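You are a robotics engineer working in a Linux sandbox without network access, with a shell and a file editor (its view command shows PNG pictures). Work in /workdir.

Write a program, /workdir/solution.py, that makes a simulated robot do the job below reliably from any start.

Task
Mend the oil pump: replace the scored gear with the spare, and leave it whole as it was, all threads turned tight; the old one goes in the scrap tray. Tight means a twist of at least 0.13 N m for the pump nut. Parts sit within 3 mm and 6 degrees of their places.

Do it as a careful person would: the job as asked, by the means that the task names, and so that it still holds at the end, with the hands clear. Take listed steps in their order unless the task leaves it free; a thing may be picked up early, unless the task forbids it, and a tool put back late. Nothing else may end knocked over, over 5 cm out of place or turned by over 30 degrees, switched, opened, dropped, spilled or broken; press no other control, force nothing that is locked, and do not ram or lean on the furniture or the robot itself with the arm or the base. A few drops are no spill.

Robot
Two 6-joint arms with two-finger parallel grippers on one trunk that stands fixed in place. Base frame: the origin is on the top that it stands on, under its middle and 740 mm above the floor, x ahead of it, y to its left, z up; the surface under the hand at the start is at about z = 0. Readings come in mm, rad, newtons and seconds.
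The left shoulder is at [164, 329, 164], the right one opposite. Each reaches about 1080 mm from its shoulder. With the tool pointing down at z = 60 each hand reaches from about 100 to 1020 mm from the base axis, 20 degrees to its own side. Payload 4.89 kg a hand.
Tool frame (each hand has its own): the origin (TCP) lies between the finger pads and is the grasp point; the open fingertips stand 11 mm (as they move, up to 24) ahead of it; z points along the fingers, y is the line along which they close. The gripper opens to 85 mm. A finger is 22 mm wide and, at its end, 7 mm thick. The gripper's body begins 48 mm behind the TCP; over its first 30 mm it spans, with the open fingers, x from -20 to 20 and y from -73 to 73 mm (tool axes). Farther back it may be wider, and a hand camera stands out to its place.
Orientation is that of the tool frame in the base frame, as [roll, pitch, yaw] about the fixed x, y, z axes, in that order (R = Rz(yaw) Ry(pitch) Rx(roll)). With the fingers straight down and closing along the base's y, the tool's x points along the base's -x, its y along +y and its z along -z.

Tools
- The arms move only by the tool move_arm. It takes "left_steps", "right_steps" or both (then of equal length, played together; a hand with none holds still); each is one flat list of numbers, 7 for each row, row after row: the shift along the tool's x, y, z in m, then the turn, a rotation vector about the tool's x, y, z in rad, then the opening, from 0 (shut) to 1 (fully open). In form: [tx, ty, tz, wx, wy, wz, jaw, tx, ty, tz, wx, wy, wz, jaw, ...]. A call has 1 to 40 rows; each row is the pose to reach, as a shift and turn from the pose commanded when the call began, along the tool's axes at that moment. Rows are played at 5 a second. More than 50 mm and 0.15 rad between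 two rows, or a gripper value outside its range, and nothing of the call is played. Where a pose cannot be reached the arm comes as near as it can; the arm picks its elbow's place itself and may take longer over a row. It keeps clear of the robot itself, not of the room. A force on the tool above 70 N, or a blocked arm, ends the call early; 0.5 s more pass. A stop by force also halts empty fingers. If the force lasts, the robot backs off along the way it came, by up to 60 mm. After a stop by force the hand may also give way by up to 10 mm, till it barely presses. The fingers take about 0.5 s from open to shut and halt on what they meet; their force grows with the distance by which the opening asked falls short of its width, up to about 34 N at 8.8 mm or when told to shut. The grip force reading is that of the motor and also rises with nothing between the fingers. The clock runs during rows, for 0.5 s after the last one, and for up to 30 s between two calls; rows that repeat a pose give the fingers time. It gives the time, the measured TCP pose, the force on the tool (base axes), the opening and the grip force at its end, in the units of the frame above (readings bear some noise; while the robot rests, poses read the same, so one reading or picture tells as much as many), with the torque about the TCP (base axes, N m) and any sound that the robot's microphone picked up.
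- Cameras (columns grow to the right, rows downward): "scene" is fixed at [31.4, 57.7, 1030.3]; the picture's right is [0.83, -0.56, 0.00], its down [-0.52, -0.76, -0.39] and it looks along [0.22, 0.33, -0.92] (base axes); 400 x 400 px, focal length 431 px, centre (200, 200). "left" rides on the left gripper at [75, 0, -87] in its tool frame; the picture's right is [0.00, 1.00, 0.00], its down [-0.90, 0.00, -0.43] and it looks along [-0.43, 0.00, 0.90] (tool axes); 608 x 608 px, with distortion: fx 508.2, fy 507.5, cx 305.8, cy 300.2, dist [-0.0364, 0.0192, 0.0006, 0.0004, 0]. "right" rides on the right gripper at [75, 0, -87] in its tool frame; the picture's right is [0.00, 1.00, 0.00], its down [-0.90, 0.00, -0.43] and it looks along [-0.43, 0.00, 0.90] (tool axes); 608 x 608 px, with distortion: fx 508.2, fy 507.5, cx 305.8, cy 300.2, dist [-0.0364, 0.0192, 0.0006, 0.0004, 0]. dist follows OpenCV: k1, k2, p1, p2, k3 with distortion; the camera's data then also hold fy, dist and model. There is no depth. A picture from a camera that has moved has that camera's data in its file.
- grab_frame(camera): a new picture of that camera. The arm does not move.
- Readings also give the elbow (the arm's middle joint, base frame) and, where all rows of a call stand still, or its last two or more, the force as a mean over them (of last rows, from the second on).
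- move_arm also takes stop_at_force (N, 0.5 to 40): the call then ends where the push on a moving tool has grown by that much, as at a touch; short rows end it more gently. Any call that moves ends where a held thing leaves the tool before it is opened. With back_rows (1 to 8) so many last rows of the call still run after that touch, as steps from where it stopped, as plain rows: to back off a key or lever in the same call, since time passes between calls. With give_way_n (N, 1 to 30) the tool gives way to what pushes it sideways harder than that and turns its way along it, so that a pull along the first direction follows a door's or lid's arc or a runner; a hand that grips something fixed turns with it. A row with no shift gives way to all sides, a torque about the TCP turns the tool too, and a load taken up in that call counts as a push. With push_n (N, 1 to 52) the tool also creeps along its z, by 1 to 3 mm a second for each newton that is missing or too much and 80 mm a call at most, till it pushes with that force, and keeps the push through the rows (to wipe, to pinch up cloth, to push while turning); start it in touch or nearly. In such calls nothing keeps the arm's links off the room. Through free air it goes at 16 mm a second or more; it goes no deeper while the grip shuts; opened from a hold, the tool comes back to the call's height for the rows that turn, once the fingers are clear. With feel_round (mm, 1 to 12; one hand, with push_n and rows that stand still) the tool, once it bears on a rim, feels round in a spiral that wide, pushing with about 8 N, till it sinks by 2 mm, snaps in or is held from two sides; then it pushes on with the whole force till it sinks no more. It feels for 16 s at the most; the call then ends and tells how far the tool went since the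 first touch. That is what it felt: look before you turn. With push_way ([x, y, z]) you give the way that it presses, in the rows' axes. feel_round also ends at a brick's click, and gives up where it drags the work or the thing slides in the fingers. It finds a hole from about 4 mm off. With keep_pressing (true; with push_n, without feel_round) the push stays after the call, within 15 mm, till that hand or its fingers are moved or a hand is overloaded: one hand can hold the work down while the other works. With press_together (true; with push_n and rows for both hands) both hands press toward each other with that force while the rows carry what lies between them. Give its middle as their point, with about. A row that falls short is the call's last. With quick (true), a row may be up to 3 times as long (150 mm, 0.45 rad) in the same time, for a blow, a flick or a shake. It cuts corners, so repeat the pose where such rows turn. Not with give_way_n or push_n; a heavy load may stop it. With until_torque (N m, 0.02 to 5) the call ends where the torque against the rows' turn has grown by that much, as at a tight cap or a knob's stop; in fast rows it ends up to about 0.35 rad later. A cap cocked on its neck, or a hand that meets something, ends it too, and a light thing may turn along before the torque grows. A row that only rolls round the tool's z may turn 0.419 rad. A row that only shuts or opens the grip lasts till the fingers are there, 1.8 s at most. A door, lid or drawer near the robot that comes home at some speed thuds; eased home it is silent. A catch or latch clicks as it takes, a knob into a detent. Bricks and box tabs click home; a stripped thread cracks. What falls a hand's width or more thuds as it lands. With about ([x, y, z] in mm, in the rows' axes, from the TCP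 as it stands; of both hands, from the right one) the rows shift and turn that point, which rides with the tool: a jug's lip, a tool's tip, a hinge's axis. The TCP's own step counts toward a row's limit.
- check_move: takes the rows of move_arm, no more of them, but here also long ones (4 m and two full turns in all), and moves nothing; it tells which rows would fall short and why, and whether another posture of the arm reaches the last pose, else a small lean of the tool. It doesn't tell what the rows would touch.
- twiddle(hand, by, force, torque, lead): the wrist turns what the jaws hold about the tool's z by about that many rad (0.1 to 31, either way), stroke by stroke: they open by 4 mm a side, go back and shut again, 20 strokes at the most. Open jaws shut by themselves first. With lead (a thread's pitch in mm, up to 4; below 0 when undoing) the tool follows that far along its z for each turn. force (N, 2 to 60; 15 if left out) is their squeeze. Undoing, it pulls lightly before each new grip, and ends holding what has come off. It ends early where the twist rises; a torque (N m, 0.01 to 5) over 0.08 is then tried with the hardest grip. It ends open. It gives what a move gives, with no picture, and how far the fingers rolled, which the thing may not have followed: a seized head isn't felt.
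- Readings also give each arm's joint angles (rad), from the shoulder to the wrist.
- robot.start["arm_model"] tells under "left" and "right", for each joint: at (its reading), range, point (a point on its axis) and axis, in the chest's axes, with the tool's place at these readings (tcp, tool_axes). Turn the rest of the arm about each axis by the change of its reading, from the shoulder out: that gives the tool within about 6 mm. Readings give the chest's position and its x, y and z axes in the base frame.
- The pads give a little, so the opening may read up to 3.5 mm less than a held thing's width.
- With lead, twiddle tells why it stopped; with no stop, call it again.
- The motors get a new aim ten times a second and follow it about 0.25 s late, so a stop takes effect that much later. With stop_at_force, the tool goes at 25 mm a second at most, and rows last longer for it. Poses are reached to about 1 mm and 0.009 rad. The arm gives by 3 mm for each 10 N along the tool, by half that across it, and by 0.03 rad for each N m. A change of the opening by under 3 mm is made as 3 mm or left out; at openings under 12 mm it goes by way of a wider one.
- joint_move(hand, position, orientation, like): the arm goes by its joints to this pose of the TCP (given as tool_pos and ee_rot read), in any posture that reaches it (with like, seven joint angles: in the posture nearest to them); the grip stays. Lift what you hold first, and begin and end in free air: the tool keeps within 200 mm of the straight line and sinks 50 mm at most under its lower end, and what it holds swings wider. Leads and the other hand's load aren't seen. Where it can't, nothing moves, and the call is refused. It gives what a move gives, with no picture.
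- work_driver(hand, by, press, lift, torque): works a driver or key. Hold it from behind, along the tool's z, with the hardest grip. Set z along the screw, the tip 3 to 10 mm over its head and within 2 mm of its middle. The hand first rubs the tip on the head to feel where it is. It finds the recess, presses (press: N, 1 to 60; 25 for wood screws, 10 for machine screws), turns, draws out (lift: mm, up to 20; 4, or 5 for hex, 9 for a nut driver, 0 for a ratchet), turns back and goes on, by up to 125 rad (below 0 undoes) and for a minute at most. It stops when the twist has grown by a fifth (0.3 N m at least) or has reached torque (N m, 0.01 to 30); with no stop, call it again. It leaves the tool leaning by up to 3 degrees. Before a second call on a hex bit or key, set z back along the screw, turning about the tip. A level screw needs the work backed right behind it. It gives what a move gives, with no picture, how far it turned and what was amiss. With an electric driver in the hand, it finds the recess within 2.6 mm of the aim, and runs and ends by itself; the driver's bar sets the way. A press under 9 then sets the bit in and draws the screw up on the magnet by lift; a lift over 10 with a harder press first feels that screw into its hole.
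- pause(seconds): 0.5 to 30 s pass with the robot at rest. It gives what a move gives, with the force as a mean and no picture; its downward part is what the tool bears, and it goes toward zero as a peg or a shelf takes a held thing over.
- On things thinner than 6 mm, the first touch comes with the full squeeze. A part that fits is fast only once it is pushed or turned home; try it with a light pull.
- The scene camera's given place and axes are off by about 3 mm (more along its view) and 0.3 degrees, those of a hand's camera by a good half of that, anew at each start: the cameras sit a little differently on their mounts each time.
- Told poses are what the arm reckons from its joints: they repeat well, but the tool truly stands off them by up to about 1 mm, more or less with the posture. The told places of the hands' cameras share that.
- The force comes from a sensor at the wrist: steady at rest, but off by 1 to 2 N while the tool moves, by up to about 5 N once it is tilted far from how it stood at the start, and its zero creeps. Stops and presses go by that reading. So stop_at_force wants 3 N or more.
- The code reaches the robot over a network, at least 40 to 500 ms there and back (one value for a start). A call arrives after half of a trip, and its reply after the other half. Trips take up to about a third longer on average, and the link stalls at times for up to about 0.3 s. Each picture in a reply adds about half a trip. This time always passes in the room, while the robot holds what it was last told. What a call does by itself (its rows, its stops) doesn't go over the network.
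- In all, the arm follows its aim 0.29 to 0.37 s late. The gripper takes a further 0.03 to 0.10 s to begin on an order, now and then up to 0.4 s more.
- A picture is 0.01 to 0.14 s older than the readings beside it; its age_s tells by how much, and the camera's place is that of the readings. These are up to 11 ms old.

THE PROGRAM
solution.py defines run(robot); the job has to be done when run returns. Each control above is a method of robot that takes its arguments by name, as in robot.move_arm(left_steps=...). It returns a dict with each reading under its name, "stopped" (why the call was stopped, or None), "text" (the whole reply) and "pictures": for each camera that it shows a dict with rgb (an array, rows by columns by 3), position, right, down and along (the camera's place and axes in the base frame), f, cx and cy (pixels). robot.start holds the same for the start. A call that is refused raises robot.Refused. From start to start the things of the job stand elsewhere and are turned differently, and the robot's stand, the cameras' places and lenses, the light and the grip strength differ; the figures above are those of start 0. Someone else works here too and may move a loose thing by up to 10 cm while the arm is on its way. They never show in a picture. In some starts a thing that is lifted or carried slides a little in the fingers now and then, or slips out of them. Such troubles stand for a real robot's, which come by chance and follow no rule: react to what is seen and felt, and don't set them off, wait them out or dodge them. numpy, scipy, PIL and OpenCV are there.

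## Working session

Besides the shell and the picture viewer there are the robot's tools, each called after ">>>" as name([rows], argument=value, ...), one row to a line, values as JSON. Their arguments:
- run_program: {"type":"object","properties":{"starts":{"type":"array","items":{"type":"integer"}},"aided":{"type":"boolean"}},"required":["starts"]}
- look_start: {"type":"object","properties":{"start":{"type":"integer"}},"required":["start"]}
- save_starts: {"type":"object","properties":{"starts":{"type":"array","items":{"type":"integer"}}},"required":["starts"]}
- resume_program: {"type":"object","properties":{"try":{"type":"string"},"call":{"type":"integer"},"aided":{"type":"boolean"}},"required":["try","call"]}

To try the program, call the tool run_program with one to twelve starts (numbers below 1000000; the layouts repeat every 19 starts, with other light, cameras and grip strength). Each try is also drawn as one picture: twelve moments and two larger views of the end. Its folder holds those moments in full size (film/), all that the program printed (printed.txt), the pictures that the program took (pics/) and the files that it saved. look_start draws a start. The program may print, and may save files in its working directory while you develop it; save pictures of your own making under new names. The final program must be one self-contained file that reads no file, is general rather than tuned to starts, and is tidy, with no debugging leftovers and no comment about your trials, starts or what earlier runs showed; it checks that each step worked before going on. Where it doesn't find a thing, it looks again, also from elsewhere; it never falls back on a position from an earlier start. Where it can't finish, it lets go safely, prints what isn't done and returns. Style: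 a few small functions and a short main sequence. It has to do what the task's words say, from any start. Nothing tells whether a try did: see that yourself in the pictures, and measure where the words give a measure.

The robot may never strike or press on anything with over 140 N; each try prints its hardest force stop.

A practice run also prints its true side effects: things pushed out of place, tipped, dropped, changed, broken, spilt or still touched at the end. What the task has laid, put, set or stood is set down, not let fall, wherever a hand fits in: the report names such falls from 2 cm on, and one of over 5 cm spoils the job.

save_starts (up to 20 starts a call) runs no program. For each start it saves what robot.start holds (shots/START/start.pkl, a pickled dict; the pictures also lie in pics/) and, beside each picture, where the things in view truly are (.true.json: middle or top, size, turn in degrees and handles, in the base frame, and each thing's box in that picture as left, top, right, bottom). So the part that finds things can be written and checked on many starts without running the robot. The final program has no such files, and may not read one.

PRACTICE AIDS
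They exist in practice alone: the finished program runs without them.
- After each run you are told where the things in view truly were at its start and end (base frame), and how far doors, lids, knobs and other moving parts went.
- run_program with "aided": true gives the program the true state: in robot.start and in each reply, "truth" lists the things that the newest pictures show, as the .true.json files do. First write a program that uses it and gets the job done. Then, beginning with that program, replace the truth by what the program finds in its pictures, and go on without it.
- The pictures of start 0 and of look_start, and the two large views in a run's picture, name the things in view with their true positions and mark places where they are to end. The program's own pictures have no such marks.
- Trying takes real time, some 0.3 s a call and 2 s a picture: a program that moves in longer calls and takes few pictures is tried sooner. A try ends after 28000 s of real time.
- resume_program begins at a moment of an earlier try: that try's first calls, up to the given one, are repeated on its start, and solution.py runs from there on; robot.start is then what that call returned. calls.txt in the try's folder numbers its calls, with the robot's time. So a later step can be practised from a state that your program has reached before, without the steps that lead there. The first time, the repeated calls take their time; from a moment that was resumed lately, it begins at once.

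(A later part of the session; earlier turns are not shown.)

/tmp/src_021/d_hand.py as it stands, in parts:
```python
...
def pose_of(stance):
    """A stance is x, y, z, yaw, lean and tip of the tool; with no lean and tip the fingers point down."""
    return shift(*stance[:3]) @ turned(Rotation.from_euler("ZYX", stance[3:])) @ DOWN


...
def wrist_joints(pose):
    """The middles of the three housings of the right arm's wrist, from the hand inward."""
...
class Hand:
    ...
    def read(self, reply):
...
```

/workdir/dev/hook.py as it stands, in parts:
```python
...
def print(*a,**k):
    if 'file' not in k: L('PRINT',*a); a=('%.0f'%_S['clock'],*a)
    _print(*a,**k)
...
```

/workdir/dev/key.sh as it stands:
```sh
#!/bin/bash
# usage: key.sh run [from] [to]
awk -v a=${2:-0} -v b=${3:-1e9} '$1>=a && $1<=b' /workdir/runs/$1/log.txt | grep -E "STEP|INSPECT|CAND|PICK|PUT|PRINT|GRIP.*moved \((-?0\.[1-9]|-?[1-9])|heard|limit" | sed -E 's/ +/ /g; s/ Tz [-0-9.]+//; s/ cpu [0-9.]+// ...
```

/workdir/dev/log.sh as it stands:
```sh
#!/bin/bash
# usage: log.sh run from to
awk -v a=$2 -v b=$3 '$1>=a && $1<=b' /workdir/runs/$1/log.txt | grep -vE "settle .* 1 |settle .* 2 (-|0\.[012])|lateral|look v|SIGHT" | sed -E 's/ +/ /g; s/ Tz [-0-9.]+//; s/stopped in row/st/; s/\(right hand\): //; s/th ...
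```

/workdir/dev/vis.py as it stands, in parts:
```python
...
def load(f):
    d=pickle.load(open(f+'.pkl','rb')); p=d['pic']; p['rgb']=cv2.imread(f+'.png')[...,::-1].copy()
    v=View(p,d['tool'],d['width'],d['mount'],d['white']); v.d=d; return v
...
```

```bash
cd /workdir && dev/log.sh 022_start8 25 50 220 | head -40; echo; dev/log.sh 022_start6 25 66 220 | head -40
```

```text
 25.7 #12 move 10 (346.9 54.7 160.8) y-1.58 w 85.2 F (0.0 -0.1 -0.1) 
 29.4 #14 move 14 (350.0 55.8 160.2) y0.00 w 85.2 F (-0.5 -0.3 -0.3) 
 33.1 #16 move 14 (349.9 55.8 160.0) y1.56 w 85.2 F (0.2 -0.3 -1.2) 
 36.9 #18 move 14 (348.9 56.4 159.8) y3.15 w 85.2 F (0.4 -0.9 -0.7) 
 36.9 #19 PUMP (349.8 54.7 0.0|-90.0 0.0) (-0.6 1.4 0.3)
 36.9 #19 STEP stand
 39.7 #20 move 2 (348.9 56.4 159.8) y3.15 w 85.2 F (0.3 -0.9 -1.0) 
 39.7 #21 check right hand would fall short: row 6 (row 6: joint 6 at its end (1 is at the shoulder); short by 18.0 mm and 2.286 rad; another posture of the arm reaches the last pose)
 39.7 #22 check right hand would fall short: row 6 (row 6: joint 6 at its end (1 is at the shoulder); short by 15.0 mm and 2.513 rad; another posture of the arm reaches the last pose)
 39.7 #23 check right hand would fall short: row 7, 8, 9 (row 7: joint 6 at its end (1 is at the shoulder); short by 11.0 mm and 1.937 rad; another posture of the arm reaches the last po
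 39.7 #23 CAND spare gear cpu 0.0
 41.1 #24 move 2 (348.9 56.4 159.8) y3.15 w 85.2 F (0.4 -1.0 -1.0) 
 41.1 #25 check right hand would fall short: row 6 (row 6: joint 6 at its end (1 is at the shoulder); short by 18.0 mm and 2.286 rad; another posture of the arm reaches the last pose)
 41.1 #26 check right hand would fall short: row 6 (row 6: joint 6 at its end (1 is at the shoulder); short by 15.0 mm and 2.513 rad; another posture of the arm reaches the last pose)
 41.1 #27 check right hand would fall short: row 7, 8, 9 (row 7: joint 6 at its end (1 is at the shoulder); short by 11.0 mm and 1.937 rad; another posture of the arm reaches the last po
 41.1 #27 CAND spare gear cpu 0.1
 42.6 #28 move 2 (348.9 56.4 159.8) y3.15 w 85.2 F (0.4 -1.0 -0.7) 
 42.6 #29 check right hand would fall short: row 6, 7 (row 6: joint 6 at its end (1 is at the shoulder); short by 14.0 mm and 2.094 rad; another posture of the arm reaches the last pose)
 42.6 #30 check right hand would fall short: row 7, 8 (row 7: joint 6 at its end (1 is at the shoulder); short by 10.0 mm and 1.972 rad; another posture of the arm reaches the last pose)
 42.6 #31 check right hand would fall short: row 6 (row 6: joint 6 at its end (1 is at the shoulder); short by 23.0 mm and 2.74 rad; another posture of the arm reaches the last pose)
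 42.6 #31 CAND spare gear cpu 0.0
 42.6 #31 PRINT Trouble: the spare gear is nowhere to be seen
 43.9 #32 move 1 (348.6 56.5 169.7) y3.15 w 85.2 F (0.2 -0.5 -0.5) 
 45.0 #33 move 2 (348.7 56.6 169.6) y3.15 w 85.2 F (0.1 -0.4 -0.6) 
 45.0 #34 check right hand would fall short: row 6 (row 6: joint 6 at its end (1 is at the shoulder); short by 17.0 mm and 2.286 rad; another posture of the arm reaches the last pose)
 45.0 #35 check right hand would fall short: row 6 (row 6: joint 6 at its end (1 is at the shoulder); short by 14.0 mm and 2.513 rad; another posture of the arm reaches the last pose)
 45.0 #36 check right hand would fall short: row 7, 8, 9 (row 7: joint 6 at its end (1 is at the shoulder); short by 10.0 mm and 1.937 rad; another posture of the arm reaches the last po
 45.0 #36 CAND spare gear cpu 0.0
 46.5 #37 move 2 (348.7 56.6 169.6) y3.15 w 85.2 F (0.2 -0.6 -0.7) 
 46.5 #38 check right hand would fall short: row 6 (row 6: joint 6 at its end (1 is at the shoulder); short by 17.0 mm and 2.286 rad; another posture of the arm reaches the last pose)
 46.5 #39 check right hand would fall short: row 6 (row 6: joint 6 at its end (1 is at the shoulder); short by 14.0 mm and 2.513 rad; another posture of the arm reaches the last pose)
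 46.5 #40 check right hand would fall short: row 7, 8, 9 (row 7: joint 6 at its end (1 is at the shoulder); short by 10.0 mm and 1.937 rad; another posture of the arm reaches the last po
 46.5 #40 CAND spare gear cpu 0.0
 48.0 #41 move 2 (348.7 56.6 169.6) y3.15 w 85.2 F (0.2 -0.5 -0.7) 
 48.0 #42 check right hand would fall short: row 6, 7 (row 6: joint 6 at its end (1 is at the shoulder); short by 14.0 mm and 2.094 rad; another posture of the arm reaches the last pose)
 48.0 #43 check right hand would fall short: row 7, 8 (row 7: joint 6 at its end (1 is at the shoulder); short by 10.0 mm and 1.972 rad; another posture of the arm reaches the last pose)
 48.0 #44 check right hand would fall short: row 6 (row 6: joint 6 at its end (1 is at the shoulder); short by 23.0 mm and 2.74 rad; another posture of the arm reaches the last pose)
 48.0 #44 CAND spare gear cpu 0.0
 48.0 #44 PRINT Trouble: the spare gear is nowhere to be seen
 49.2 #45 move 1 (348.7 56.6 169.6) y3.15 w 85.2 F (0.1 -0.7 -0.6) 

 31.7 #12 move 10 (350.6 54.6 160.4) y-1.57 w 85.2 F (0.1 -0.2 -0.3) 
 36.2 #14 move 14 (350.9 57.0 160.0) y-0.00 w 85.2 F (0.4 -0.3 0.1) 
 40.8 #16 move 14 (350.2 55.5 159.9) y1.57 w 85.2 F (0.3 -0.5 0.3) 
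 45.5 #18 move 14 (350.4 57.1 160.4) y3.15 w 85.2 F (-0.1 0.1 -0.1) 
 45.5 #19 PUMP (350.6 55.2 -0.0|90.0 0.0) (-1.9 -0.5 1.2)
 45.5 #19 STEP stand
 49.3 #20 move 2 (350.4 57.1 160.4) y3.14 w 85.2 F (-0.1 0.1 -0.2) 
 49.3 #21 check right hand would fall short: row 6 (row 6: joint 6 at its end (1 is at the shoulder); short by 18.0 mm and 2.286 rad; another posture of the arm reaches the last pose)
 49.3 #22 check right hand would fall short: row 6 (row 6: joint 6 at its end (1 is at the shoulder); short by 15.0 mm and 2.513 rad; another posture of the arm reaches the last pose)
 49.3 #23 check right hand would fall short: row 7, 8, 9 (row 7: joint 6 at its end (1 is at the shoulder); short by 11.0 mm and 1.937 rad; another posture of the arm reaches the last po
 49.3 #23 CAND spare gear cpu 0.0
 52.1 #24 move 2 (350.4 57.1 160.4) y3.14 w 85.2 F (-0.1 0.0 -0.4) 
 52.1 #25 check right hand would fall short: row 6 (row 6: joint 6 at its end (1 is at the shoulder); short by 18.0 mm and 2.286 rad; another posture of the arm reaches the last pose)
 52.1 #26 check right hand would fall short: row 6 (row 6: joint 6 at its end (1 is at the shoulder); short by 15.0 mm and 2.513 rad; another posture of the arm reaches the last pose)
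 52.1 #27 check right hand would fall short: row 7, 8, 9 (row 7: joint 6 at its end (1 is at the shoulder); short by 11.0 mm and 1.937 rad; another posture of the arm reaches the last po
 52.1 #27 CAND spare gear cpu 0.0
 55.0 #28 move 2 (350.4 57.1 160.4) y3.14 w 85.2 F (-0.1 0.3 -0.3) 
 55.0 #29 check right hand would fall short: row 6, 7 (row 6: joint 6 at its end (1 is at the shoulder); short by 14.0 mm and 2.094 rad; another posture of the arm reaches the last pose)
 55.0 #30 check right hand would fall short: row 7, 8 (row 7: joint 6 at its end (1 is at the shoulder); short by 10.0 mm and 1.972 rad; another posture of the arm reaches the last pose)
 55.0 #31 check right hand would fall short: row 6 (row 6: joint 6 at its end (1 is at the shoulder); short by 23.0 mm and 2.74 rad; another posture of the arm reaches the last pose)
 55.0 #31 CAND spare gear cpu 0.0
 55.0 #31 PRINT Trouble: the spare gear is nowhere to be seen
 57.6 #32 move 1 (350.2 56.6 170.0) y3.14 w 85.2 F (-0.3 -0.6 -0.2) 
 59.1 #33 move 2 (350.3 56.7 169.8) y3.14 w 85.2 F (-0.4 -0.5 -0.3) 
 59.1 #34 check right hand would fall short: row 6 (row 6: joint 6 at its end (1 is at the shoulder); short by 18.0 mm and 2.286 rad; another posture of the arm reaches the last pose)
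 59.1 #35 check right hand would fall short: row 6 (row 6: joint 6 at its end (1 is at the shoulder); short by 14.0 mm and 2.513 rad; another posture of the arm reaches the last pose)
 59.1 #36 check right hand would fall short: row 7, 8, 9 (row 7: joint 6 at its end (1 is at the shoulder); short by 10.0 mm and 1.937 rad; another posture of the arm reaches the last po
 59.1 #36 CAND spare gear cpu 0.0
 62.1 #37 move 2 (350.3 56.7 169.8) y3.14 w 85.2 F (-0.3 -0.2 -0.2) 
 62.1 #38 check right hand would fall short: row 6 (row 6: joint 6 at its end (1 is at the shoulder); short by 18.0 mm and 2.286 rad; another posture of the arm reaches the last pose)
 62.1 #39 check right hand would fall short: row 6 (row 6: joint 6 at its end (1 is at the shoulder); short by 14.0 mm and 2.513 rad; another posture of the arm reaches the last pose)
 62.1 #40 check right hand would fall short: row 7, 8, 9 (row 7: joint 6 at its end (1 is at the shoulder); short by 10.0 mm and 1.937 rad; another posture of the arm reaches the last po
 62.1 #40 CAND spare gear cpu 0.0
 65.1 #41 move 2 (350.3 56.7 169.8) y3.14 w 85.2 F (-0.2 -0.6 -0.2) 
 65.1 #42 check right hand would fall short: row 6, 7 (row 6: joint 6 at its end (1 is at the shoulder); short by 14.0 mm and 2.094 rad; another posture of the arm reaches the last pose)
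 65.1 #43 check right hand would fall short: row 7, 8 (row 7: joint 6 at its end (1 is at the shoulder); short by 10.0 mm and 1.972 rad; another posture of the arm reaches the last pose)
 65.1 #44 check right hand would fall short: row 6 (row 6: joint 6 at its end (1 is at the shoulder); short by 23.0 mm and 2.74 rad; another posture of the arm reaches the last pose)
 65.1 #44 CAND spare gear cpu 0.0
 65.1 #44 PRINT Trouble: the spare gear is nowhere to be seen
```

```bash
cd /workdir && for s in 1 11; do echo == $s; dev/key.sh 022_start$s | sed -E 's/spare gear//; s/T spare//' | cut -c1-120 | head -75; done
```

```text
== 1
 7.1 #1 STEP locate_pump
 35.9 #19 STEP stand
 50.6 #29 CAND  (244.4 121.2 0.0|6.0 0.0) (304.5 -18.0 0.0|30.0 0.0) (306.6 130.0 0.0|0.0 0.0)
 59.0 #34 INSPECT UP 0.01 tilt 1  (245 124 29) yaw 112.0 tilt 0 d=(-0.3 -1.2 -1.0)
 59.0 #34 INSPECT  True (244.9 122.8 56.6|4.5 179.2)  (245 124 29) yaw 112.0 tilt 0 d=(-0.5 -1.2 -1.4)
 69.3 #40 PICK  (244.6 122.4 56.6|4.6 179.2)  (245 124 29) yaw 112.0 tilt 0 d=(-0.8 -1.7 -1.4) w 37.7
 78.3 #45 PUT (219.3 55.7 40.1|29.5 90.3) short 20.3
 78.3 #45 PRINT Trouble: something lies where the  was to go
 85.5 #49 PUT (148.9 42.8 39.6|29.5 90.3) short 19.8
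 96.0 #57 INSPECT UP 0.15 tilt 96  (157 27 20) yaw -151.0 tilt 90 d=(-0.5 -0.4 -1.6)
 96.0 #57 INSPECT  True (171.5 1.7 18.5|34.4 87.5)  (157 27 20) yaw -151.0 tilt 90 d=(-0.4 -0.4 -0.2)
 126.0 #63 PICK  (170.8 1.1 18.5|32.8 87.5)  (157 27 20) yaw -151.0 tilt 90 d=(-0.4 -0.7 -0.2) w 37.7
 137.6 #69 PUT (136.9 -65.5 -0.1|142.8 1.0) short -0.2
 147.5 #76 INSPECT UP 0.20 tilt 0  (138 -65 29) yaw -110.0 tilt 0 d=(-0.8 -1.5 0.4)
 147.5 #76 INSPECT  True (137.3 -66.4 57.4|142.7 179.8)  (138 -65 29) yaw -110.0 tilt 0 d=(-0.8 -1.5 -0.6)
 158.1 #82 PICK  (136.1 -67.1 57.4|142.6 179.8)  (138 -65 29) yaw -110.0 tilt 0 d=(-1.9 -2.2 -0.6) w 37.7
 164.3 #85 PRINT Trouble: the  slipped out of the fingers
 172.7 #92 INSPECT UP 0.98 tilt 53  (178 -65 22) yaw -52.0 tilt 126 d=(-1.7 -1.0 1.5)
 172.7 #92 INSPECT  True (199.6 -66.2 6.2|-129.9 53.5)  (178 -65 22) yaw -52.0 tilt 126 d=(-1.7 -1.0 1.5)
 198.7 #98 PICK  (199.8 -66.2 6.2|-130.1 53.5)  (178 -65 22) yaw -52.0 tilt 126 d=(-1.5 -1.0 1.5) w 37.9
 207.4 #103 PUT (161.0 -102.6 1.9|-113.7 1.3) short 1.8
 214.4 #110 INSPECT UP 0.78 tilt 0  (161 -103 29) yaw -6.0 tilt 180 d=(-0.8 -0.7 0.7)
 214.4 #110 INSPECT  True (160.3 -103.7 0.0|-113.6 0.0)  (161 -103 29) yaw -6.0 tilt 180 d=(-0.7 -0.7 0.0)
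 222.4 #116 PICK  (160.4 -103.6 0.0|-113.5 0.0)  (161 -103 29) yaw -6.0 tilt 180 d=(-0.6 -0.6 0.0) w 13.9
 228.4 #123 INSPECT UP 0.64 tilt 0  (161 -103 29) yaw -6.0 tilt 180 d=(-0.9 -0.8 0.3)
 228.4 #123 INSPECT  True (160.1 -103.8 0.0|-113.6 0.0)  (161 -103 29) yaw -6.0 tilt 180 d=(-0.9 -0.8 -0.0)
 228.4 #123 PRINT neg True True (160.1 -103.8 0.0|-113.6 0.0)  (161 -103 29) yaw -6.0 tilt 180 d=(-0.9 -0.8 -0.0)
 228.4 #123 STEP stand
 232.3 #128 INSPECT UP 0.70 tilt 0  (161 -103 29) yaw -6.0 tilt 180 d=(-1.1 -0.8 0.8)
 232.3 #128 INSPECT  True (159.9 -103.9 58.4|-113.6 180.0)  (161 -103 29) yaw -6.0 tilt 180 d=(-1.2 -0.9 0.4)
 243.8 #135 PICK  (160.3 -104.0 58.4|-113.8 180.0)  (161 -103 29) yaw -6.0 tilt 180 d=(-0.7 -1.0 0.4) w 37.7
 249.8 #138 PRINT Trouble: the  slipped out of the fingers
 256.6 #145 INSPECT  False (160.3 -104.0 58.4|-113.8 180.0)  (238 -88 22) yaw -27.0 tilt 124 d=(-77.7 -16.0 7.4)
 279.8 #155 CAND  (213.5 -89.4 37.8|149.7 123.8) (365.3 94.1 101.1|-165.0 90.0) (317.3 92.7 101.1|165.0 90.0)
 313.7 #160 INSPECT UP -0.01 tilt 124  (238 -88 22) yaw -27.0 tilt 124 d=(-0.1 -0.6 -0.3)
 313.7 #160 INSPECT  True (214.0 -89.7 38.1|152.7 124.5)  (238 -88 22) yaw -27.0 tilt 124 d=(-0.1 -0.6 -0.3)
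 324.5 #166 PICK  (214.1 -90.0 38.1|152.7 124.5)  (238 -88 22) yaw -27.0 tilt 124 d=(-0.1 -0.9 -0.3) w 37.7
 338.8 #172 PUT (181.6 -40.7 4.3|-161.7 51.1) short -0.7
 347.8 #179 INSPECT UP -0.05 tilt 51  (162 -29 23) yaw 19.0 tilt 52 d=(-0.3 -1.3 0.4)
 347.8 #179 INSPECT  True (181.2 -41.7 5.2|-161.6 51.2)  (162 -29 23) yaw 19.0 tilt 52 d=(-0.3 -1.3 0.4)
 359.1 #185 PICK  (180.9 -41.3 5.2|-162.1 51.2)  (162 -29 23) yaw 19.0 tilt 52 d=(-0.5 -0.7 0.4) w 37.7
 369.1 #190 PUT (161.7 -29.7 0.8|-84.5 0.4) short 0.8
 375.9 #197 INSPECT UP -0.02 tilt 0  (162 -30 29) yaw 96.0 tilt 0 d=(-1.1 -0.7 0.1)
 375.9 #197 INSPECT  True (160.8 -30.8 0.0|-84.1 0.0)  (162 -30 29) yaw 96.0 tilt 0 d=(-1.2 -0.8 0.0)
 384.2 #203 PICK  (161.0 -30.4 -0.0|-84.1 0.0)  (162 -30 29) yaw 96.0 tilt 0 d=(-1.0 -0.4 0.0) w 13.9
 390.4 #210 INSPECT UP -0.01 tilt 0  (162 -30 29) yaw 96.0 tilt 0 d=(-1.1 -0.6 -0.2)
 390.4 #210 INSPECT  True (160.8 -30.6 0.0|-84.1 0.0)  (162 -30 29) yaw 96.0 tilt 0 d=(-1.2 -0.6 0.0)
 390.4 #210 PRINT neg False True (160.8 -30.6 0.0|-84.1 0.0)  (162 -30 29) yaw 96.0 tilt 0 d=(-1.2 -0.6 0.0)
 390.4 #210 STEP stand
 394.3 #215 INSPECT UP 0.02 tilt 0  (162 -30 29) yaw 96.0 tilt 0 d=(-1.2 -0.5 0.1)
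 394.3 #215 INSPECT  True (160.9 -30.6 57.1|-84.1 179.8)  (162 -30 29) yaw 96.0 tilt 0 d=(-1.2 -0.6 -0.9)
 404.6 #221 PICK  (160.3 -31.5 57.1|-84.2 179.8)  (162 -30 29) yaw 96.0 tilt 0 d=(-1.8 -1.5 -0.9) w 39.1
 413.4 #226 PUT (128.4 -41.0 21.3|-30.8 90.6) short 2.0
 420.8 #233 INSPECT UP 0.10 tilt 90  (114 -65 19) yaw 150.0 tilt 90 d=(-0.1 -1.0 -0.4)
 420.8 #233 INSPECT  True (127.6 -42.0 20.1|152.2 92.5)  (114 -65 19) yaw 150.0 tilt 90 d=(-0.8 -2.1 -0.2)
 430.1 #241 PICK  (127.5 -41.8 20.1|152.2 92.5)  (114 -65 19) yaw 150.0 tilt 90 d=(-0.8 -2.0 -0.2) w 39.1
 438.5 #246 PUT (110.1 -79.0 7.3|96.2 52.4) short 2.3
 444.9 #253 INSPECT UP 0.32 tilt 90  (79 -97 19) yaw 120.0 tilt 90 d=(-0.2 -0.7 0.0)
 444.9 #253 INSPECT  True (102.7 -83.9 20.1|113.7 92.0)  (79 -97 19) yaw 120.0 tilt 90 d=(-1.3 -1.4 0.1)
 457.0 #259 PICK  (102.9 -83.8 20.1|113.6 92.0)  (79 -97 19) yaw 120.0 tilt 90 d=(-1.2 -1.3 0.1) w 39.1
 464.5 #264 PUT (97.5 -103.0 6.7|-177.5 51.7) short 2.0
 471.5 #271 INSPECT UP 0.26 tilt 90  (68 -120 19) yaw 120.0 tilt 90 d=(-0.7 -0.9 -0.1)
 471.5 #271 INSPECT  True (91.2 -106.9 20.2|113.9 92.1)  (68 -120 19) yaw 120.0 tilt 90 d=(-1.8 -1.6 0.1)
 483.9 #277 PICK  (91.3 -107.1 20.2|113.7 92.1)  (68 -120 19) yaw 120.0 tilt 90 d=(-1.8 -1.7 0.1) w 39.1
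 492.0 #282 PUT (89.4 -118.5 6.5|-148.4 52.1) short 1.7
 499.1 #289 INSPECT UP 0.22 tilt 90  (68 -153 19) yaw 149.0 tilt 90 d=(-0.3 -0.5 -0.3)
 499.1 #289 INSPECT  True (81.9 -129.5 20.5|139.1 93.4)  (68 -153 19) yaw 149.0 tilt 90 d=(-0.8 -1.4 -0.2)
 499.1 #289 PRINT Trouble: the  does not stand up
 508.2 #295 INSPECT UP 0.71 tilt 93  (68 -153 19) yaw 149.0 tilt 90 d=(-1.3 -1.5 1.0)
 508.2 #295 INSPECT  True (81.1 -129.4 21.6|140.8 93.0)  (68 -153 19) yaw 149.0 tilt 90 d=(-1.3 -1.5 1.0)
 518.3 #301 PICK  (81.2 -129.6 21.6|140.2 93.0)  (68 -153 19) yaw 149.0 tilt 90 d=(-1.5 -1.6 1.0) w 39.1
 525.4 #306 PUT (112.8 -155.0 7.5|-147.1 50.0) short 2.9
 532.2 #313 INSPECT UP 0.31 tilt 90  (93 -192 19) yaw 151.0 tilt 90 d=(-0.3 -0.9 0.3)
 532.2 #313 INSPECT  True (105.8 -168.6 21.3|141.7 93.2)  (93 -192 19) yaw 151.0 tilt 90 d=(-1.1 -2.0 0.7)
 545.0 #319 PICK  (105.8 -168.5 21.3|141.7 93.2)  (93 -192 19) yaw 151.0 tilt 90 d=(-1.0 -1.9 0.7) w 39.1
== 11
 8.7 #1 STEP locate_pump
 41.9 #19 STEP stand
 59.2 #29 CAND  (81.7 221.9 0.0|30.0 0.0) (273.3 339.3 -0.0|18.0 0.0) (347.0 89.5 0.0|18.0 0.0)
 69.3 #34 INSPECT UP 0.02 tilt 0  (82 223 29) yaw 34.0 tilt 0 d=(-1.7 0.1 -0.6)
 69.3 #34 INSPECT  True (80.3 223.1 56.8|33.6 179.9)  (82 223 29) yaw 34.0 tilt 0 d=(-1.7 0.1 -1.2)
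 84.1 #47 PICK  (80.3 222.5 56.8|33.5 179.9)  (82 223 29) yaw 34.0 tilt 0 d=(-1.8 -0.5 -1.2) w 39.2
 96.5 #55 PUT (151.2 104.5 20.9|-58.9 91.4) short 1.2
 105.2 #62 INSPECT UP 0.30 tilt 91  (129 91 19) yaw -61.0 tilt 90 d=(-1.7 0.0 0.3)
 105.2 #62 INSPECT  True (151.3 104.7 20.4|118.1 92.1)  (129 91 19) yaw -61.0 tilt 90 d=(-2.9 -0.7 0.3)
 116.7 #70 PICK  (151.6 104.9 20.4|118.1 92.1)  (129 91 19) yaw -61.0 tilt 90 d=(-2.6 -0.4 0.3) w 39.2
 125.3 #75 PUT (145.6 101.3 6.8|144.1 52.2) short 1.8
 133.4 #82 INSPECT UP 0.34 tilt 90  (112 80 19) yaw -59.0 tilt 90 d=(-1.2 -0.1 0.2)
 133.4 #82 INSPECT  True (134.4 94.1 20.8|113.2 92.5)  (112 80 19) yaw -59.0 tilt 90 d=(-2.5 -0.8 0.5)
 148.0 #88 PICK  (134.0 94.0 20.8|113.2 92.5)  (112 80 19) yaw -59.0 tilt 90 d=(-2.9 -0.9 0.5) w 39.2
 156.4 #93 PUT (110.4 113.6 7.5|-178.1 52.8) short 2.4
 164.3 #100 INSPECT UP 0.32 tilt 90  (81 96 19) yaw -60.0 tilt 90 d=(-1.1 0.4 -0.1)
 164.3 #100 INSPECT  True (104.0 110.4 20.6|109.8 93.4)  (81 96 19) yaw -60.0 tilt 90 d=(-2.0 -0.2 -0.1)
 178.0 #106 PICK  (104.0 110.6 20.6|109.9 93.4)  (81 96 19) yaw -60.0 tilt 90 d=(-2.0 -0.0 -0.1) w 39.2
 186.6 #111 PUT (109.0 114.0 6.7|-177.5 50.6) short 2.1
 194.7 #118 INSPECT UP 0.35 tilt 90  (79 96 19) yaw -60.0 tilt 90 d=(-0.9 0.2 0.2)
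 194.7 #118 INSPECT  True (101.8 110.1 20.8|112.5 92.6)  (79 96 19) yaw -60.0 tilt 90 d=(-2.1 -0.6 0.4)
 194.7 #118 PRINT Trouble: the  does not stand up
 205.5 #124 INSPECT UP 0.26 tilt 91  (79 96 19) yaw -60.0 tilt 90 d=(-0.8 0.1 0.2)
 205.5 #124 INSPECT  True (101.6 109.9 19.2|-59.7 90.0)  (79 96 19) yaw -60.0 tilt 90 d=(-2.4 -0.8 0.2)
 216.7 #130 PICK  (101.4 109.7 19.2|-59.7 90.0)  (79 96 19) yaw -60.0 tilt 90 d=(-2.6 -1.0 0.2) w 39.2
 224.8 #135 PUT (109.1 113.9 6.6|-122.3 52.8) short 1.8
 234.1 #142 INSPECT UP -0.76 tilt 90  (80 97 19) yaw -60.0 tilt 90 d=(-1.5 -0.6 0.9)
 234.1 #142 INSPECT  True (102.8 110.2 20.9|115.4 91.4)  (80 97 19) yaw -60.0 tilt 90 d=(-2.4 -1.2 1.2)
 249.1 #148 PICK  (102.6 110.4 20.9|115.6 91.4)  (80 97 19) yaw -60.0 tilt 90 d=(-2.6 -1.0 1.2) w 39.2
 257.8 #153 PUT (87.7 126.1 7.9|152.6 51.3) short 3.2
 267.1 #160 INSPECT UP 1.78 tilt 90  (53 126 19) yaw -90.0 tilt 90 d=(-2.8 0.4 0.0)
 267.1 #160 INSPECT  True (79.2 126.6 19.0|-89.8 90.0)  (53 126 19) yaw -90.0 tilt 90 d=(-2.8 0.4 0.0)
 281.3 #166 PICK  (79.0 126.4 19.0|-89.7 90.0)  (53 126 19) yaw -90.0 tilt 90 d=(-3.0 0.2 0.0) w 39.2
 289.9 #171 PUT (76.3 126.2 6.2|-153.0 49.9) short 1.7
 299.2 #178 INSPECT UP -0.62 tilt 90  (40 126 19) yaw -89.0 tilt 90 d=(-1.2 0.4 0.8)
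 299.2 #178 INSPECT  True (66.4 126.7 20.7|87.3 91.2)  (40 126 19) yaw -89.0 tilt 90 d=(-2.5 0.3 1.1)
 314.1 #184 PICK  (66.2 126.8 20.7|87.4 91.2)  (40 126 19) yaw -89.0 tilt 90 d=(-2.8 0.3 1.1) w 39.2
 322.4 #189 PUT (76.7 113.1 7.9|152.5 51.0) short 3.3
 331.7 #196 INSPECT UP 0.26 tilt 90  (42 113 19) yaw -91.0 tilt 90 d=(-0.4 -0.0 -0.4)
 331.7 #196 INSPECT  True (69.1 112.5 19.3|84.4 91.5)  (42 113 19) yaw -91.0 tilt 90 d=(-1.9 -0.0 -0.5)
 331.7 #196 PRINT Trouble: the  does not stand up
 341.9 #202 INSPECT UP 1.46 tilt 92  (42 113 19) yaw -91.0 tilt 90 d=(-2.1 -0.5 1.0)
 341.9 #202 INSPECT  True (68.9 111.8 21.2|81.4 92.4)  (42 113 19) yaw -91.0 tilt 90 d=(-2.1 -0.5 1.0)
 354.8 #213 PICK  (69.4 112.2 21.2|81.9 92.4)  (42 113 19) yaw -91.0 tilt 90 d=(-1.6 -0.4 1.0) w 58.0
 363.8 #218 PUT (78.9 110.8 21.1|59.8 90.1) short 1.5
 371.3 #225 INSPECT UP -0.22 tilt 89  (54 126 20) yaw -120.0 tilt 90 d=(-0.8 -0.3 -0.7)
 371.3 #225 INSPECT  True (76.8 111.4 20.9|-117.8 92.1)  (54 126 20) yaw -120.0 tilt 90 d=(-2.1 0.2 -0.1)
 386.2 #232 PICK  (77.6 111.6 20.9|-116.8 92.1)  (54 126 20) yaw -120.0 tilt 90 d=(-1.5 -0.0 -0.1) w 38.0
 399.1 #248 PRINT Trouble: the arm was st 3 the arm was blocked (forearm on something outside)
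 408.5 #253 PUT (90.0 126.2 1.8|-174.8 0.6) short 1.7
 420.7 #261 INSPECT UP 0.81 tilt 0  (90 127 29) yaw -175.0 tilt 180 d=(-1.2 -0.2 0.3)
 420.7 #261 INSPECT  True (88.9 127.0 0.0|-175.4 0.0)  (90 127 29) yaw -175.0 tilt 180 d=(-1.1 -0.0 -0.0)
 430.8 #267 PICK  (88.8 126.9 0.0|-175.3 0.0)  (90 127 29) yaw -175.0 tilt 180 d=(-1.2 -0.1 -0.0) w 14.0
 438.5 #274 INSPECT UP 1.04 tilt 0  (89 127 29) yaw -175.0 tilt 180 d=(-1.0 0.2 0.2)
 438.5 #274 INSPECT  True (88.0 127.2 0.0|4.7 0.0)  (89 127 29) yaw -175.0 tilt 180 d=(-1.0 0.2 0.0)
 438.5 #274 PRINT neg True True (88.0 127.2 0.0|4.7 0.0)  (89 127 29) yaw -175.0 tilt 180 d=(-1.0 0.2 0.0)
 438.5 #274 STEP stand
 457.1 #279 INSPECT UP 0.85 tilt 0  (89 127 29) yaw -175.0 tilt 180 d=(-1.0 0.3 0.7)
 457.1 #279 INSPECT  True (87.9 127.2 58.2|4.8 179.9)  (89 127 29) yaw -175.0 tilt 180 d=(-1.1 0.2 0.2)
 470.8 #285 PICK  (87.8 127.1 58.2|4.8 179.9)  (89 127 29) yaw -175.0 tilt 180 d=(-1.2 0.2 0.2) w 37.6
 484.6 #292 PUT (113.2 120.4 19.9|107.8 91.0) short -0.4
 493.5 #299 INSPECT UP 0.87 tilt 93  (114 149 20) yaw 1.0 tilt 90 d=(-0.8 -0.9 -0.5)
 493.5 #299 INSPECT  True (113.3 120.2 18.2|-97.7 87.6)  (114 149 20) yaw 1.0 tilt 90 d=(-0.9 0.2 -0.6)
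 506.6 #305 PICK  (112.3 119.6 18.2|-99.3 87.6)  (114 149 20) yaw 1.0 tilt 90 d=(-1.0 -0.4 -0.6) w 39.2
 518.9 #310 PUT (91.9 125.3 0.9|-48.8 4.3) short 0.5
 529.8 #317 INSPECT UP 0.24 tilt 0  (94 124 29) yaw 132.0 tilt 0 d=(-1.4 -0.2 -0.3)
 529.8 #317 INSPECT  True (92.4 123.7 0.0|-48.1 0.0)  (94 124 29) yaw 132.0 tilt 0 d=(-1.6 -0.3 0.0)
 539.5 #323 PICK  (92.7 123.7 0.0|-48.2 0.0)  (94 124 29) yaw 132.0 tilt 0 d=(-1.3 -0.3 0.0) w 14.0
 547.0 #330 INSPECT UP 0.11 tilt 0  (94 124 29) yaw 132.0 tilt 0 d=(-1.6 0.2 -0.4)
 547.0 #330 INSPECT  True (92.3 124.2 0.0|-47.6 0.0)  (94 124 29) yaw 132.0 tilt 0 d=(-1.7 0.2 0.0)
 547.0 #330 PRINT neg False True (92.3 124.2 0.0|-47.6 0.0)  (94 124 29) yaw 132.0 tilt 0 d=(-1.7 0.2 0.0)
 547.0 #330 STEP stand
 552.3 #335 INSPECT UP 0.20 tilt 0  (94 124 29) yaw 132.0 tilt 0 d=(-1.7 0.1 -0.3)
 552.3 #335 INSPECT  True (92.5 124.0 56.8|-47.6 179.5)  (94 124 29) yaw 132.0 tilt 0 d=(-1.7 0.1 -1.2)
 564.9 #341 PICK  (92.5 124.0 56.8|-47.9 179.5)  (94 124 29) yaw 132.0 tilt 0 d=(-1.7 0.1 -1.2) w 37.6
```

```bash
cd /workdir && dev/log.sh 022_start11 371 412 230 | grep -v settle; ls runs/022_start11/film | head -20; grep -l "blocked" runs/*/log.txt
```

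```text
 371.3 #224 move 4 (31.9 138.1 119.6) y1.03 w 85.2 F (0.4 0.2 0.2) 
 371.3 #225 INSPECT UP -0.22 tilt 89 T spare (54 126 20) yaw -120.0 tilt 90 d=(-0.8 -0.3 -0.7)
 371.3 #225 INSPECT spare gear True (76.8 111.4 20.9|-117.8 92.1) T spare (54 126 20) yaw -120.0 tilt 90 d=(-2.1 0.2 -0.1) cpu 0.7
 371.3 #226 choose 319 (43.90 131.14 35.15 2.61 0.60 0.02) w 39 cost 1.4 cpu 0.1
 377.8 #227 move 18 (17.5 147.6 88.6) y2.52 w 56.0 F (1.4 2.0 0.0) 
 379.2 #228 move 2 (17.4 147.5 80.3) y2.51 w 56.0 F (1.7 1.9 0.3) 
 381.0 #230 move 1 (23.1 144.1 72.7) y2.54 w 56.0 F (1.3 2.2 0.1) 
 384.6 #231 move 13 {'stop_at_force': 7} (44.9 131.5 35.5) y2.54 w 56.0 F (1.5 2.4 0.2) 
 386.2 #232 move 2 (44.8 131.6 35.5) y2.54 w 38.0 F (1.9 2.5 0.8) 
 386.2 #232 PICK spare gear (77.6 111.6 20.9|-116.8 92.1) T spare (54 126 20) yaw -120.0 tilt 90 d=(-1.5 -0.0 -0.1) w 38.0
 386.2 #233 check right hand would fall short: row 4, 5, 6, 7, 8 (row 4: the arm would meet the robot's body; short by 17.0 mm and 0.401 rad; another posture of the arm reaches the last po
 386.2 #234 check right hand would fall short: row 2, 3, 4, 5, 6 (row 2: the arm would meet the robot's body; short by 13.0 mm and 0.175 rad; another posture of the arm reaches the last po
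 386.2 #235 check right hand would fall short: row 2, 3, 4, 5, 6 (row 2: the arm would meet the robot's body; short by 21.0 mm and 0.244 rad; another posture of the arm reaches the last po
 386.2 #236 check right hand would fall short: row 2, 3, 4, 5, 6 (row 2: the arm would meet the robot's body; short by 14.0 mm and 0.209 rad; another posture of the arm reaches the last po
 386.2 #237 check right hand would fall short: row 2, 3, 4, 5, 6 (row 2: the arm would meet the robot's body; short by 25.0 mm and 0.279 rad; another posture of the arm reaches the last po
 386.2 #238 check right hand would fall short: row 2, 3 (row 2: the arm would meet the robot's body; short by 16.0 mm and 0.209 rad; another posture of the arm reaches the last pose)
 386.2 #239 check right hand would fall short: row 7, 8, 9, 10, 11, 12, 13, 14 (row 7: the arm would meet the robot's body; short by 13.0 mm and 0.349 rad; another posture of the arm reach
 386.2 #240 check right hand would fall short: row 7, 8, 9, 10, 11, 12, 13, 14, 15 (row 7: the arm would meet the robot's body; short by 11.0 mm and 0.314 rad; another posture of the arm r
 386.2 #241 check right hand would fall short: row 3, 4, 5, 6 (row 3: the arm would meet the robot's body; short by 23.0 mm and 0.506 rad; another posture of the arm reaches the last pose)
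 386.2 #242 check right hand would fall short: row 2, 3, 4, 5, 6, 7 (row 2: the arm would meet the robot's body; short by 2.0 mm and 0.052 rad; another posture of the arm reaches the last 
 386.2 #243 check right hand would fall short: row 7, 8, 9, 10, 11, 12 (row 7: the arm would meet the robot's body; short by 6.0 mm and 0.279 rad; another posture of the arm reaches the la
 386.2 #244 check right hand would fall short: row 2, 3, 4, 5, 6, 7 (row 2: the arm would meet the robot's body; short by 11.0 mm and 0.122 rad; another posture of the arm reaches the last
 386.2 #245 choose 132 (113.84 134.11 38.10 1.56 -1.00 0.00) w 38.0 cost 0.8 cpu 0.4
 392.6 #246 move 6 {'stop_at_force': 20} (45.0 131.1 64.8) y2.54 w 38.0 F (1.6 2.2 -2.5) 
 397.8 #247 move 21 (114.3 134.2 99.1) y1.34 w 38.0 F (-2.3 -0.3 0.4) 
 399.1 #248 move 12 {'stop_at_force': 7} (114.9 134.8 97.1) y1.34 w 38.0 F (-2.3 -0.4 1.1) st 3 the arm was blocked (forearm on something outside); the commanded pose is now t the right forearm leant on something, up to 68 N harde
 399.1 #248 PRINT Trouble: the arm was st 3 the arm was blocked (forearm on something outside)
 399.1 #249 choose 132 (103.63 117.82 38.10 2.60 -1.00 0.00) w 38.0 cost 0.4 cpu 0.1
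 400.7 #250 move 1 {'stop_at_force': 20} (114.9 134.8 97.6) y1.34 w 38.0 F (-2.3 -0.2 1.1) the right forearm leant on something, up to 25 N hardest press of base, trunk or arm so far: 66 N stops so far: 1
 403.5 #251 move 9 (103.7 118.3 89.9) y2.77 w 38.0 F (-3.8 -2.7 0.0) hardest press of base, trunk or arm so far: 66 N stops so far: 1
 406.5 #252 move 10 {'stop_at_force': 7} (103.6 118.1 42.3) y2.77 w 38.0 F (-3.6 -2.6 0.7) hardest press of base, trunk or arm so far: 66 N stops so far: 1
 408.5 #253 move 11 {'stop_at_force': 4} (103.4 118.2 39.8) y2.77 w 38.0 F (-3.5 -3.0 2.9) st 6 touch
 408.5 #253 PUT (90.0 126.2 1.8|-174.8 0.6) short 1.7
 410.0 #254 move 2 (103.4 118.2 39.8) y2.77 w 55.2 F (-3.6 -3.0 2.0) hardest press of base, trunk or arm so far: 66 N stops so far: 1
 411.4 #255 move 2 (103.8 118.3 89.7) y2.77 w 55.2 F (-3.4 -3.0 1.6) hardest press of base, trunk or arm so far: 66 N stops so far: 1
00_0s.png
01_38s.png
02_77s.png
03_103s.png
04_131s.png
05_169s.png
06_239s.png
07_304s.png
08_379s.png
09_480s.png
10_660s.png
11_775s.png
runs/022_start11/log.txt
```

View /workdir/runs/022_start11/film.png

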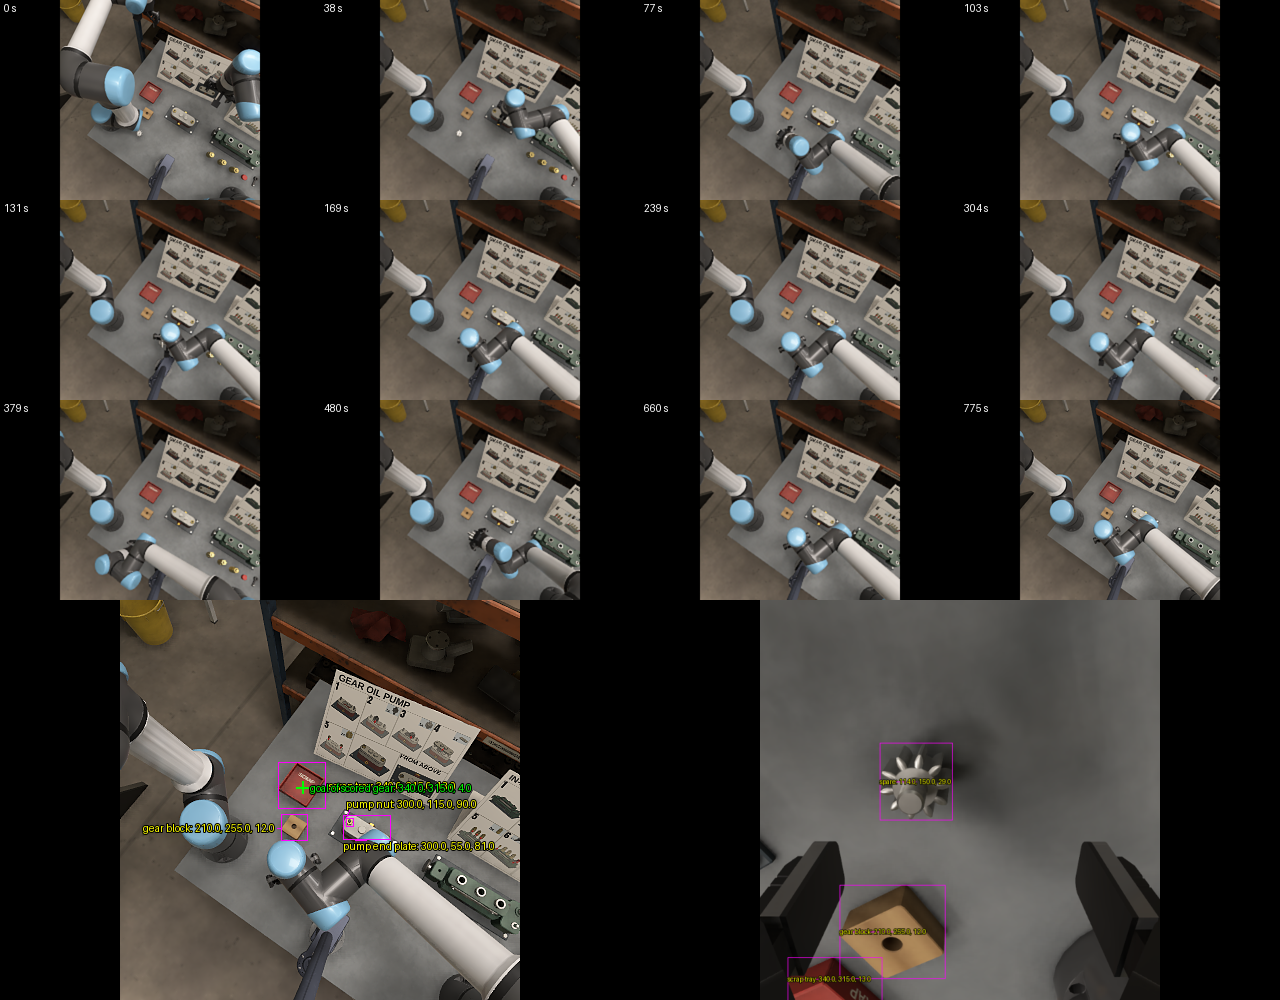

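```bash
cd /workdir && cat > /tmp/a.py <<'E'
exec(open('/workdir/dev/vis.py').read())
np.set_printoptions(precision=0,suppress=True)
for st in ([114.9,134.8,97.1,1.56,-1.0,0],[113.8,134,38,1.56,-1.0,0],[103.6,118,40,2.6,-1,0],[44.8,131.6,35.5,2.61,.6,0]):
    p=pose_of(np.array(st,float)); print(st,wrist_joints(p))
E
python3 /tmp/a.py; grep -n "forearm" runs/022_start11/*.txt | cut -c1-400; python3 - <<'E'
import pickle,json
s=pickle.load(open('/workdir/shots/0/start.pkl','rb'))
print(json.dumps(s['arm_model']['right'])[:1500])
E
```

```text
[114.9, 134.8, 97.1, 1.56, -1.0, 0] (array([113., -69., 228.]), array([  82., -120.,  147.]), array([ 192., -185.,  147.]))
[113.8, 134, 38, 1.56, -1.0, 0] (array([112., -70., 169.]), array([  81., -121.,   88.]), array([ 191., -185.,   88.]))
[103.6, 118, 40, 2.6, -1, 0] (array([278.,  13., 171.]), array([213., -57., 201.]), array([ 307., -143.,  201.]))
[44.8, 131.6, 35.5, 2.61, 0.6, 0] (array([-73., 201., 235.]), array([-73., 106., 268.]), array([ 54., 106., 268.]))
runs/022_start11/log.txt:497: 399.1 #248        move 12 {'stop_at_force': 7} (114.9 134.8 97.1) y1.34 w 38.0 F (-2.3 -0.4 1.1) Tz -0.28 stopped in row 3 (right hand): the arm was blocked (forearm on something outside); the commanded pose is now t the right forearm leant on something, up to 68 N hardest press of base, trunk or arm so far: 66 N stops so far: 1
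runs/022_start11/log.txt:498: 399.1 #248 PRINT Trouble: the arm was stopped in row 3 (right hand): the arm was blocked (forearm on something outside); the commanded pose is now the measured one
runs/022_start11/log.txt:500: 400.7 #250        move 1 {'stop_at_force': 20} (114.9 134.8 97.6) y1.34 w 38.0 F (-2.3 -0.2 1.1) Tz -0.28  the right forearm leant on something, up to 25 N hardest press of base, trunk or arm so far: 66 N stops so far: 1
runs/022_start11/printed.txt:3:399 Trouble: the arm was stopped in row 3 (right hand): the arm was blocked (forearm on something outside); the commanded pose is now the measured one
{"at": [0.75433, 0.18588, 0.0, 1.27741, 1.46451, 1.56957, 0.75433], "range": [[-2.96706, 2.96706], [-1.65806, 1.95477], [0.0, 0.0], [0.03491, 2.86234], [-1.15192, 4.76475], [-2.96706, 2.96706], [-3.05433, 3.05433]], "point": [[60.0, -420.0, 0.0], [-34.5, -319.4, 0.0], [-34.5, -319.4, 0.0], [112.5, -361.1, 417.7], [396.5, -94.2, 459.8], [309.5, -1.6, 459.8], [382.4, 67.0, 359.9]], "axis": [[0.0, 0.0, 1.0], [-0.6848, 0.7287, 0.0], [0.0, 0.0, 0.0], [-0.6848, 0.7287, 0.0], [0.6848, -0.7287, 0.0], [-0.7287, -0.6848, -0.0012], [0.0, 0.0018, -1.0]], "slides": [false, false, false, false, false, false, false], "tcp": [382.4, 67.3, 217.8], "tool_axes": [[-1.0, 0.0001, 0.0], [0.0001, 1.0, 0.0018], [0.0, 0.0018, -1.0]]}
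```

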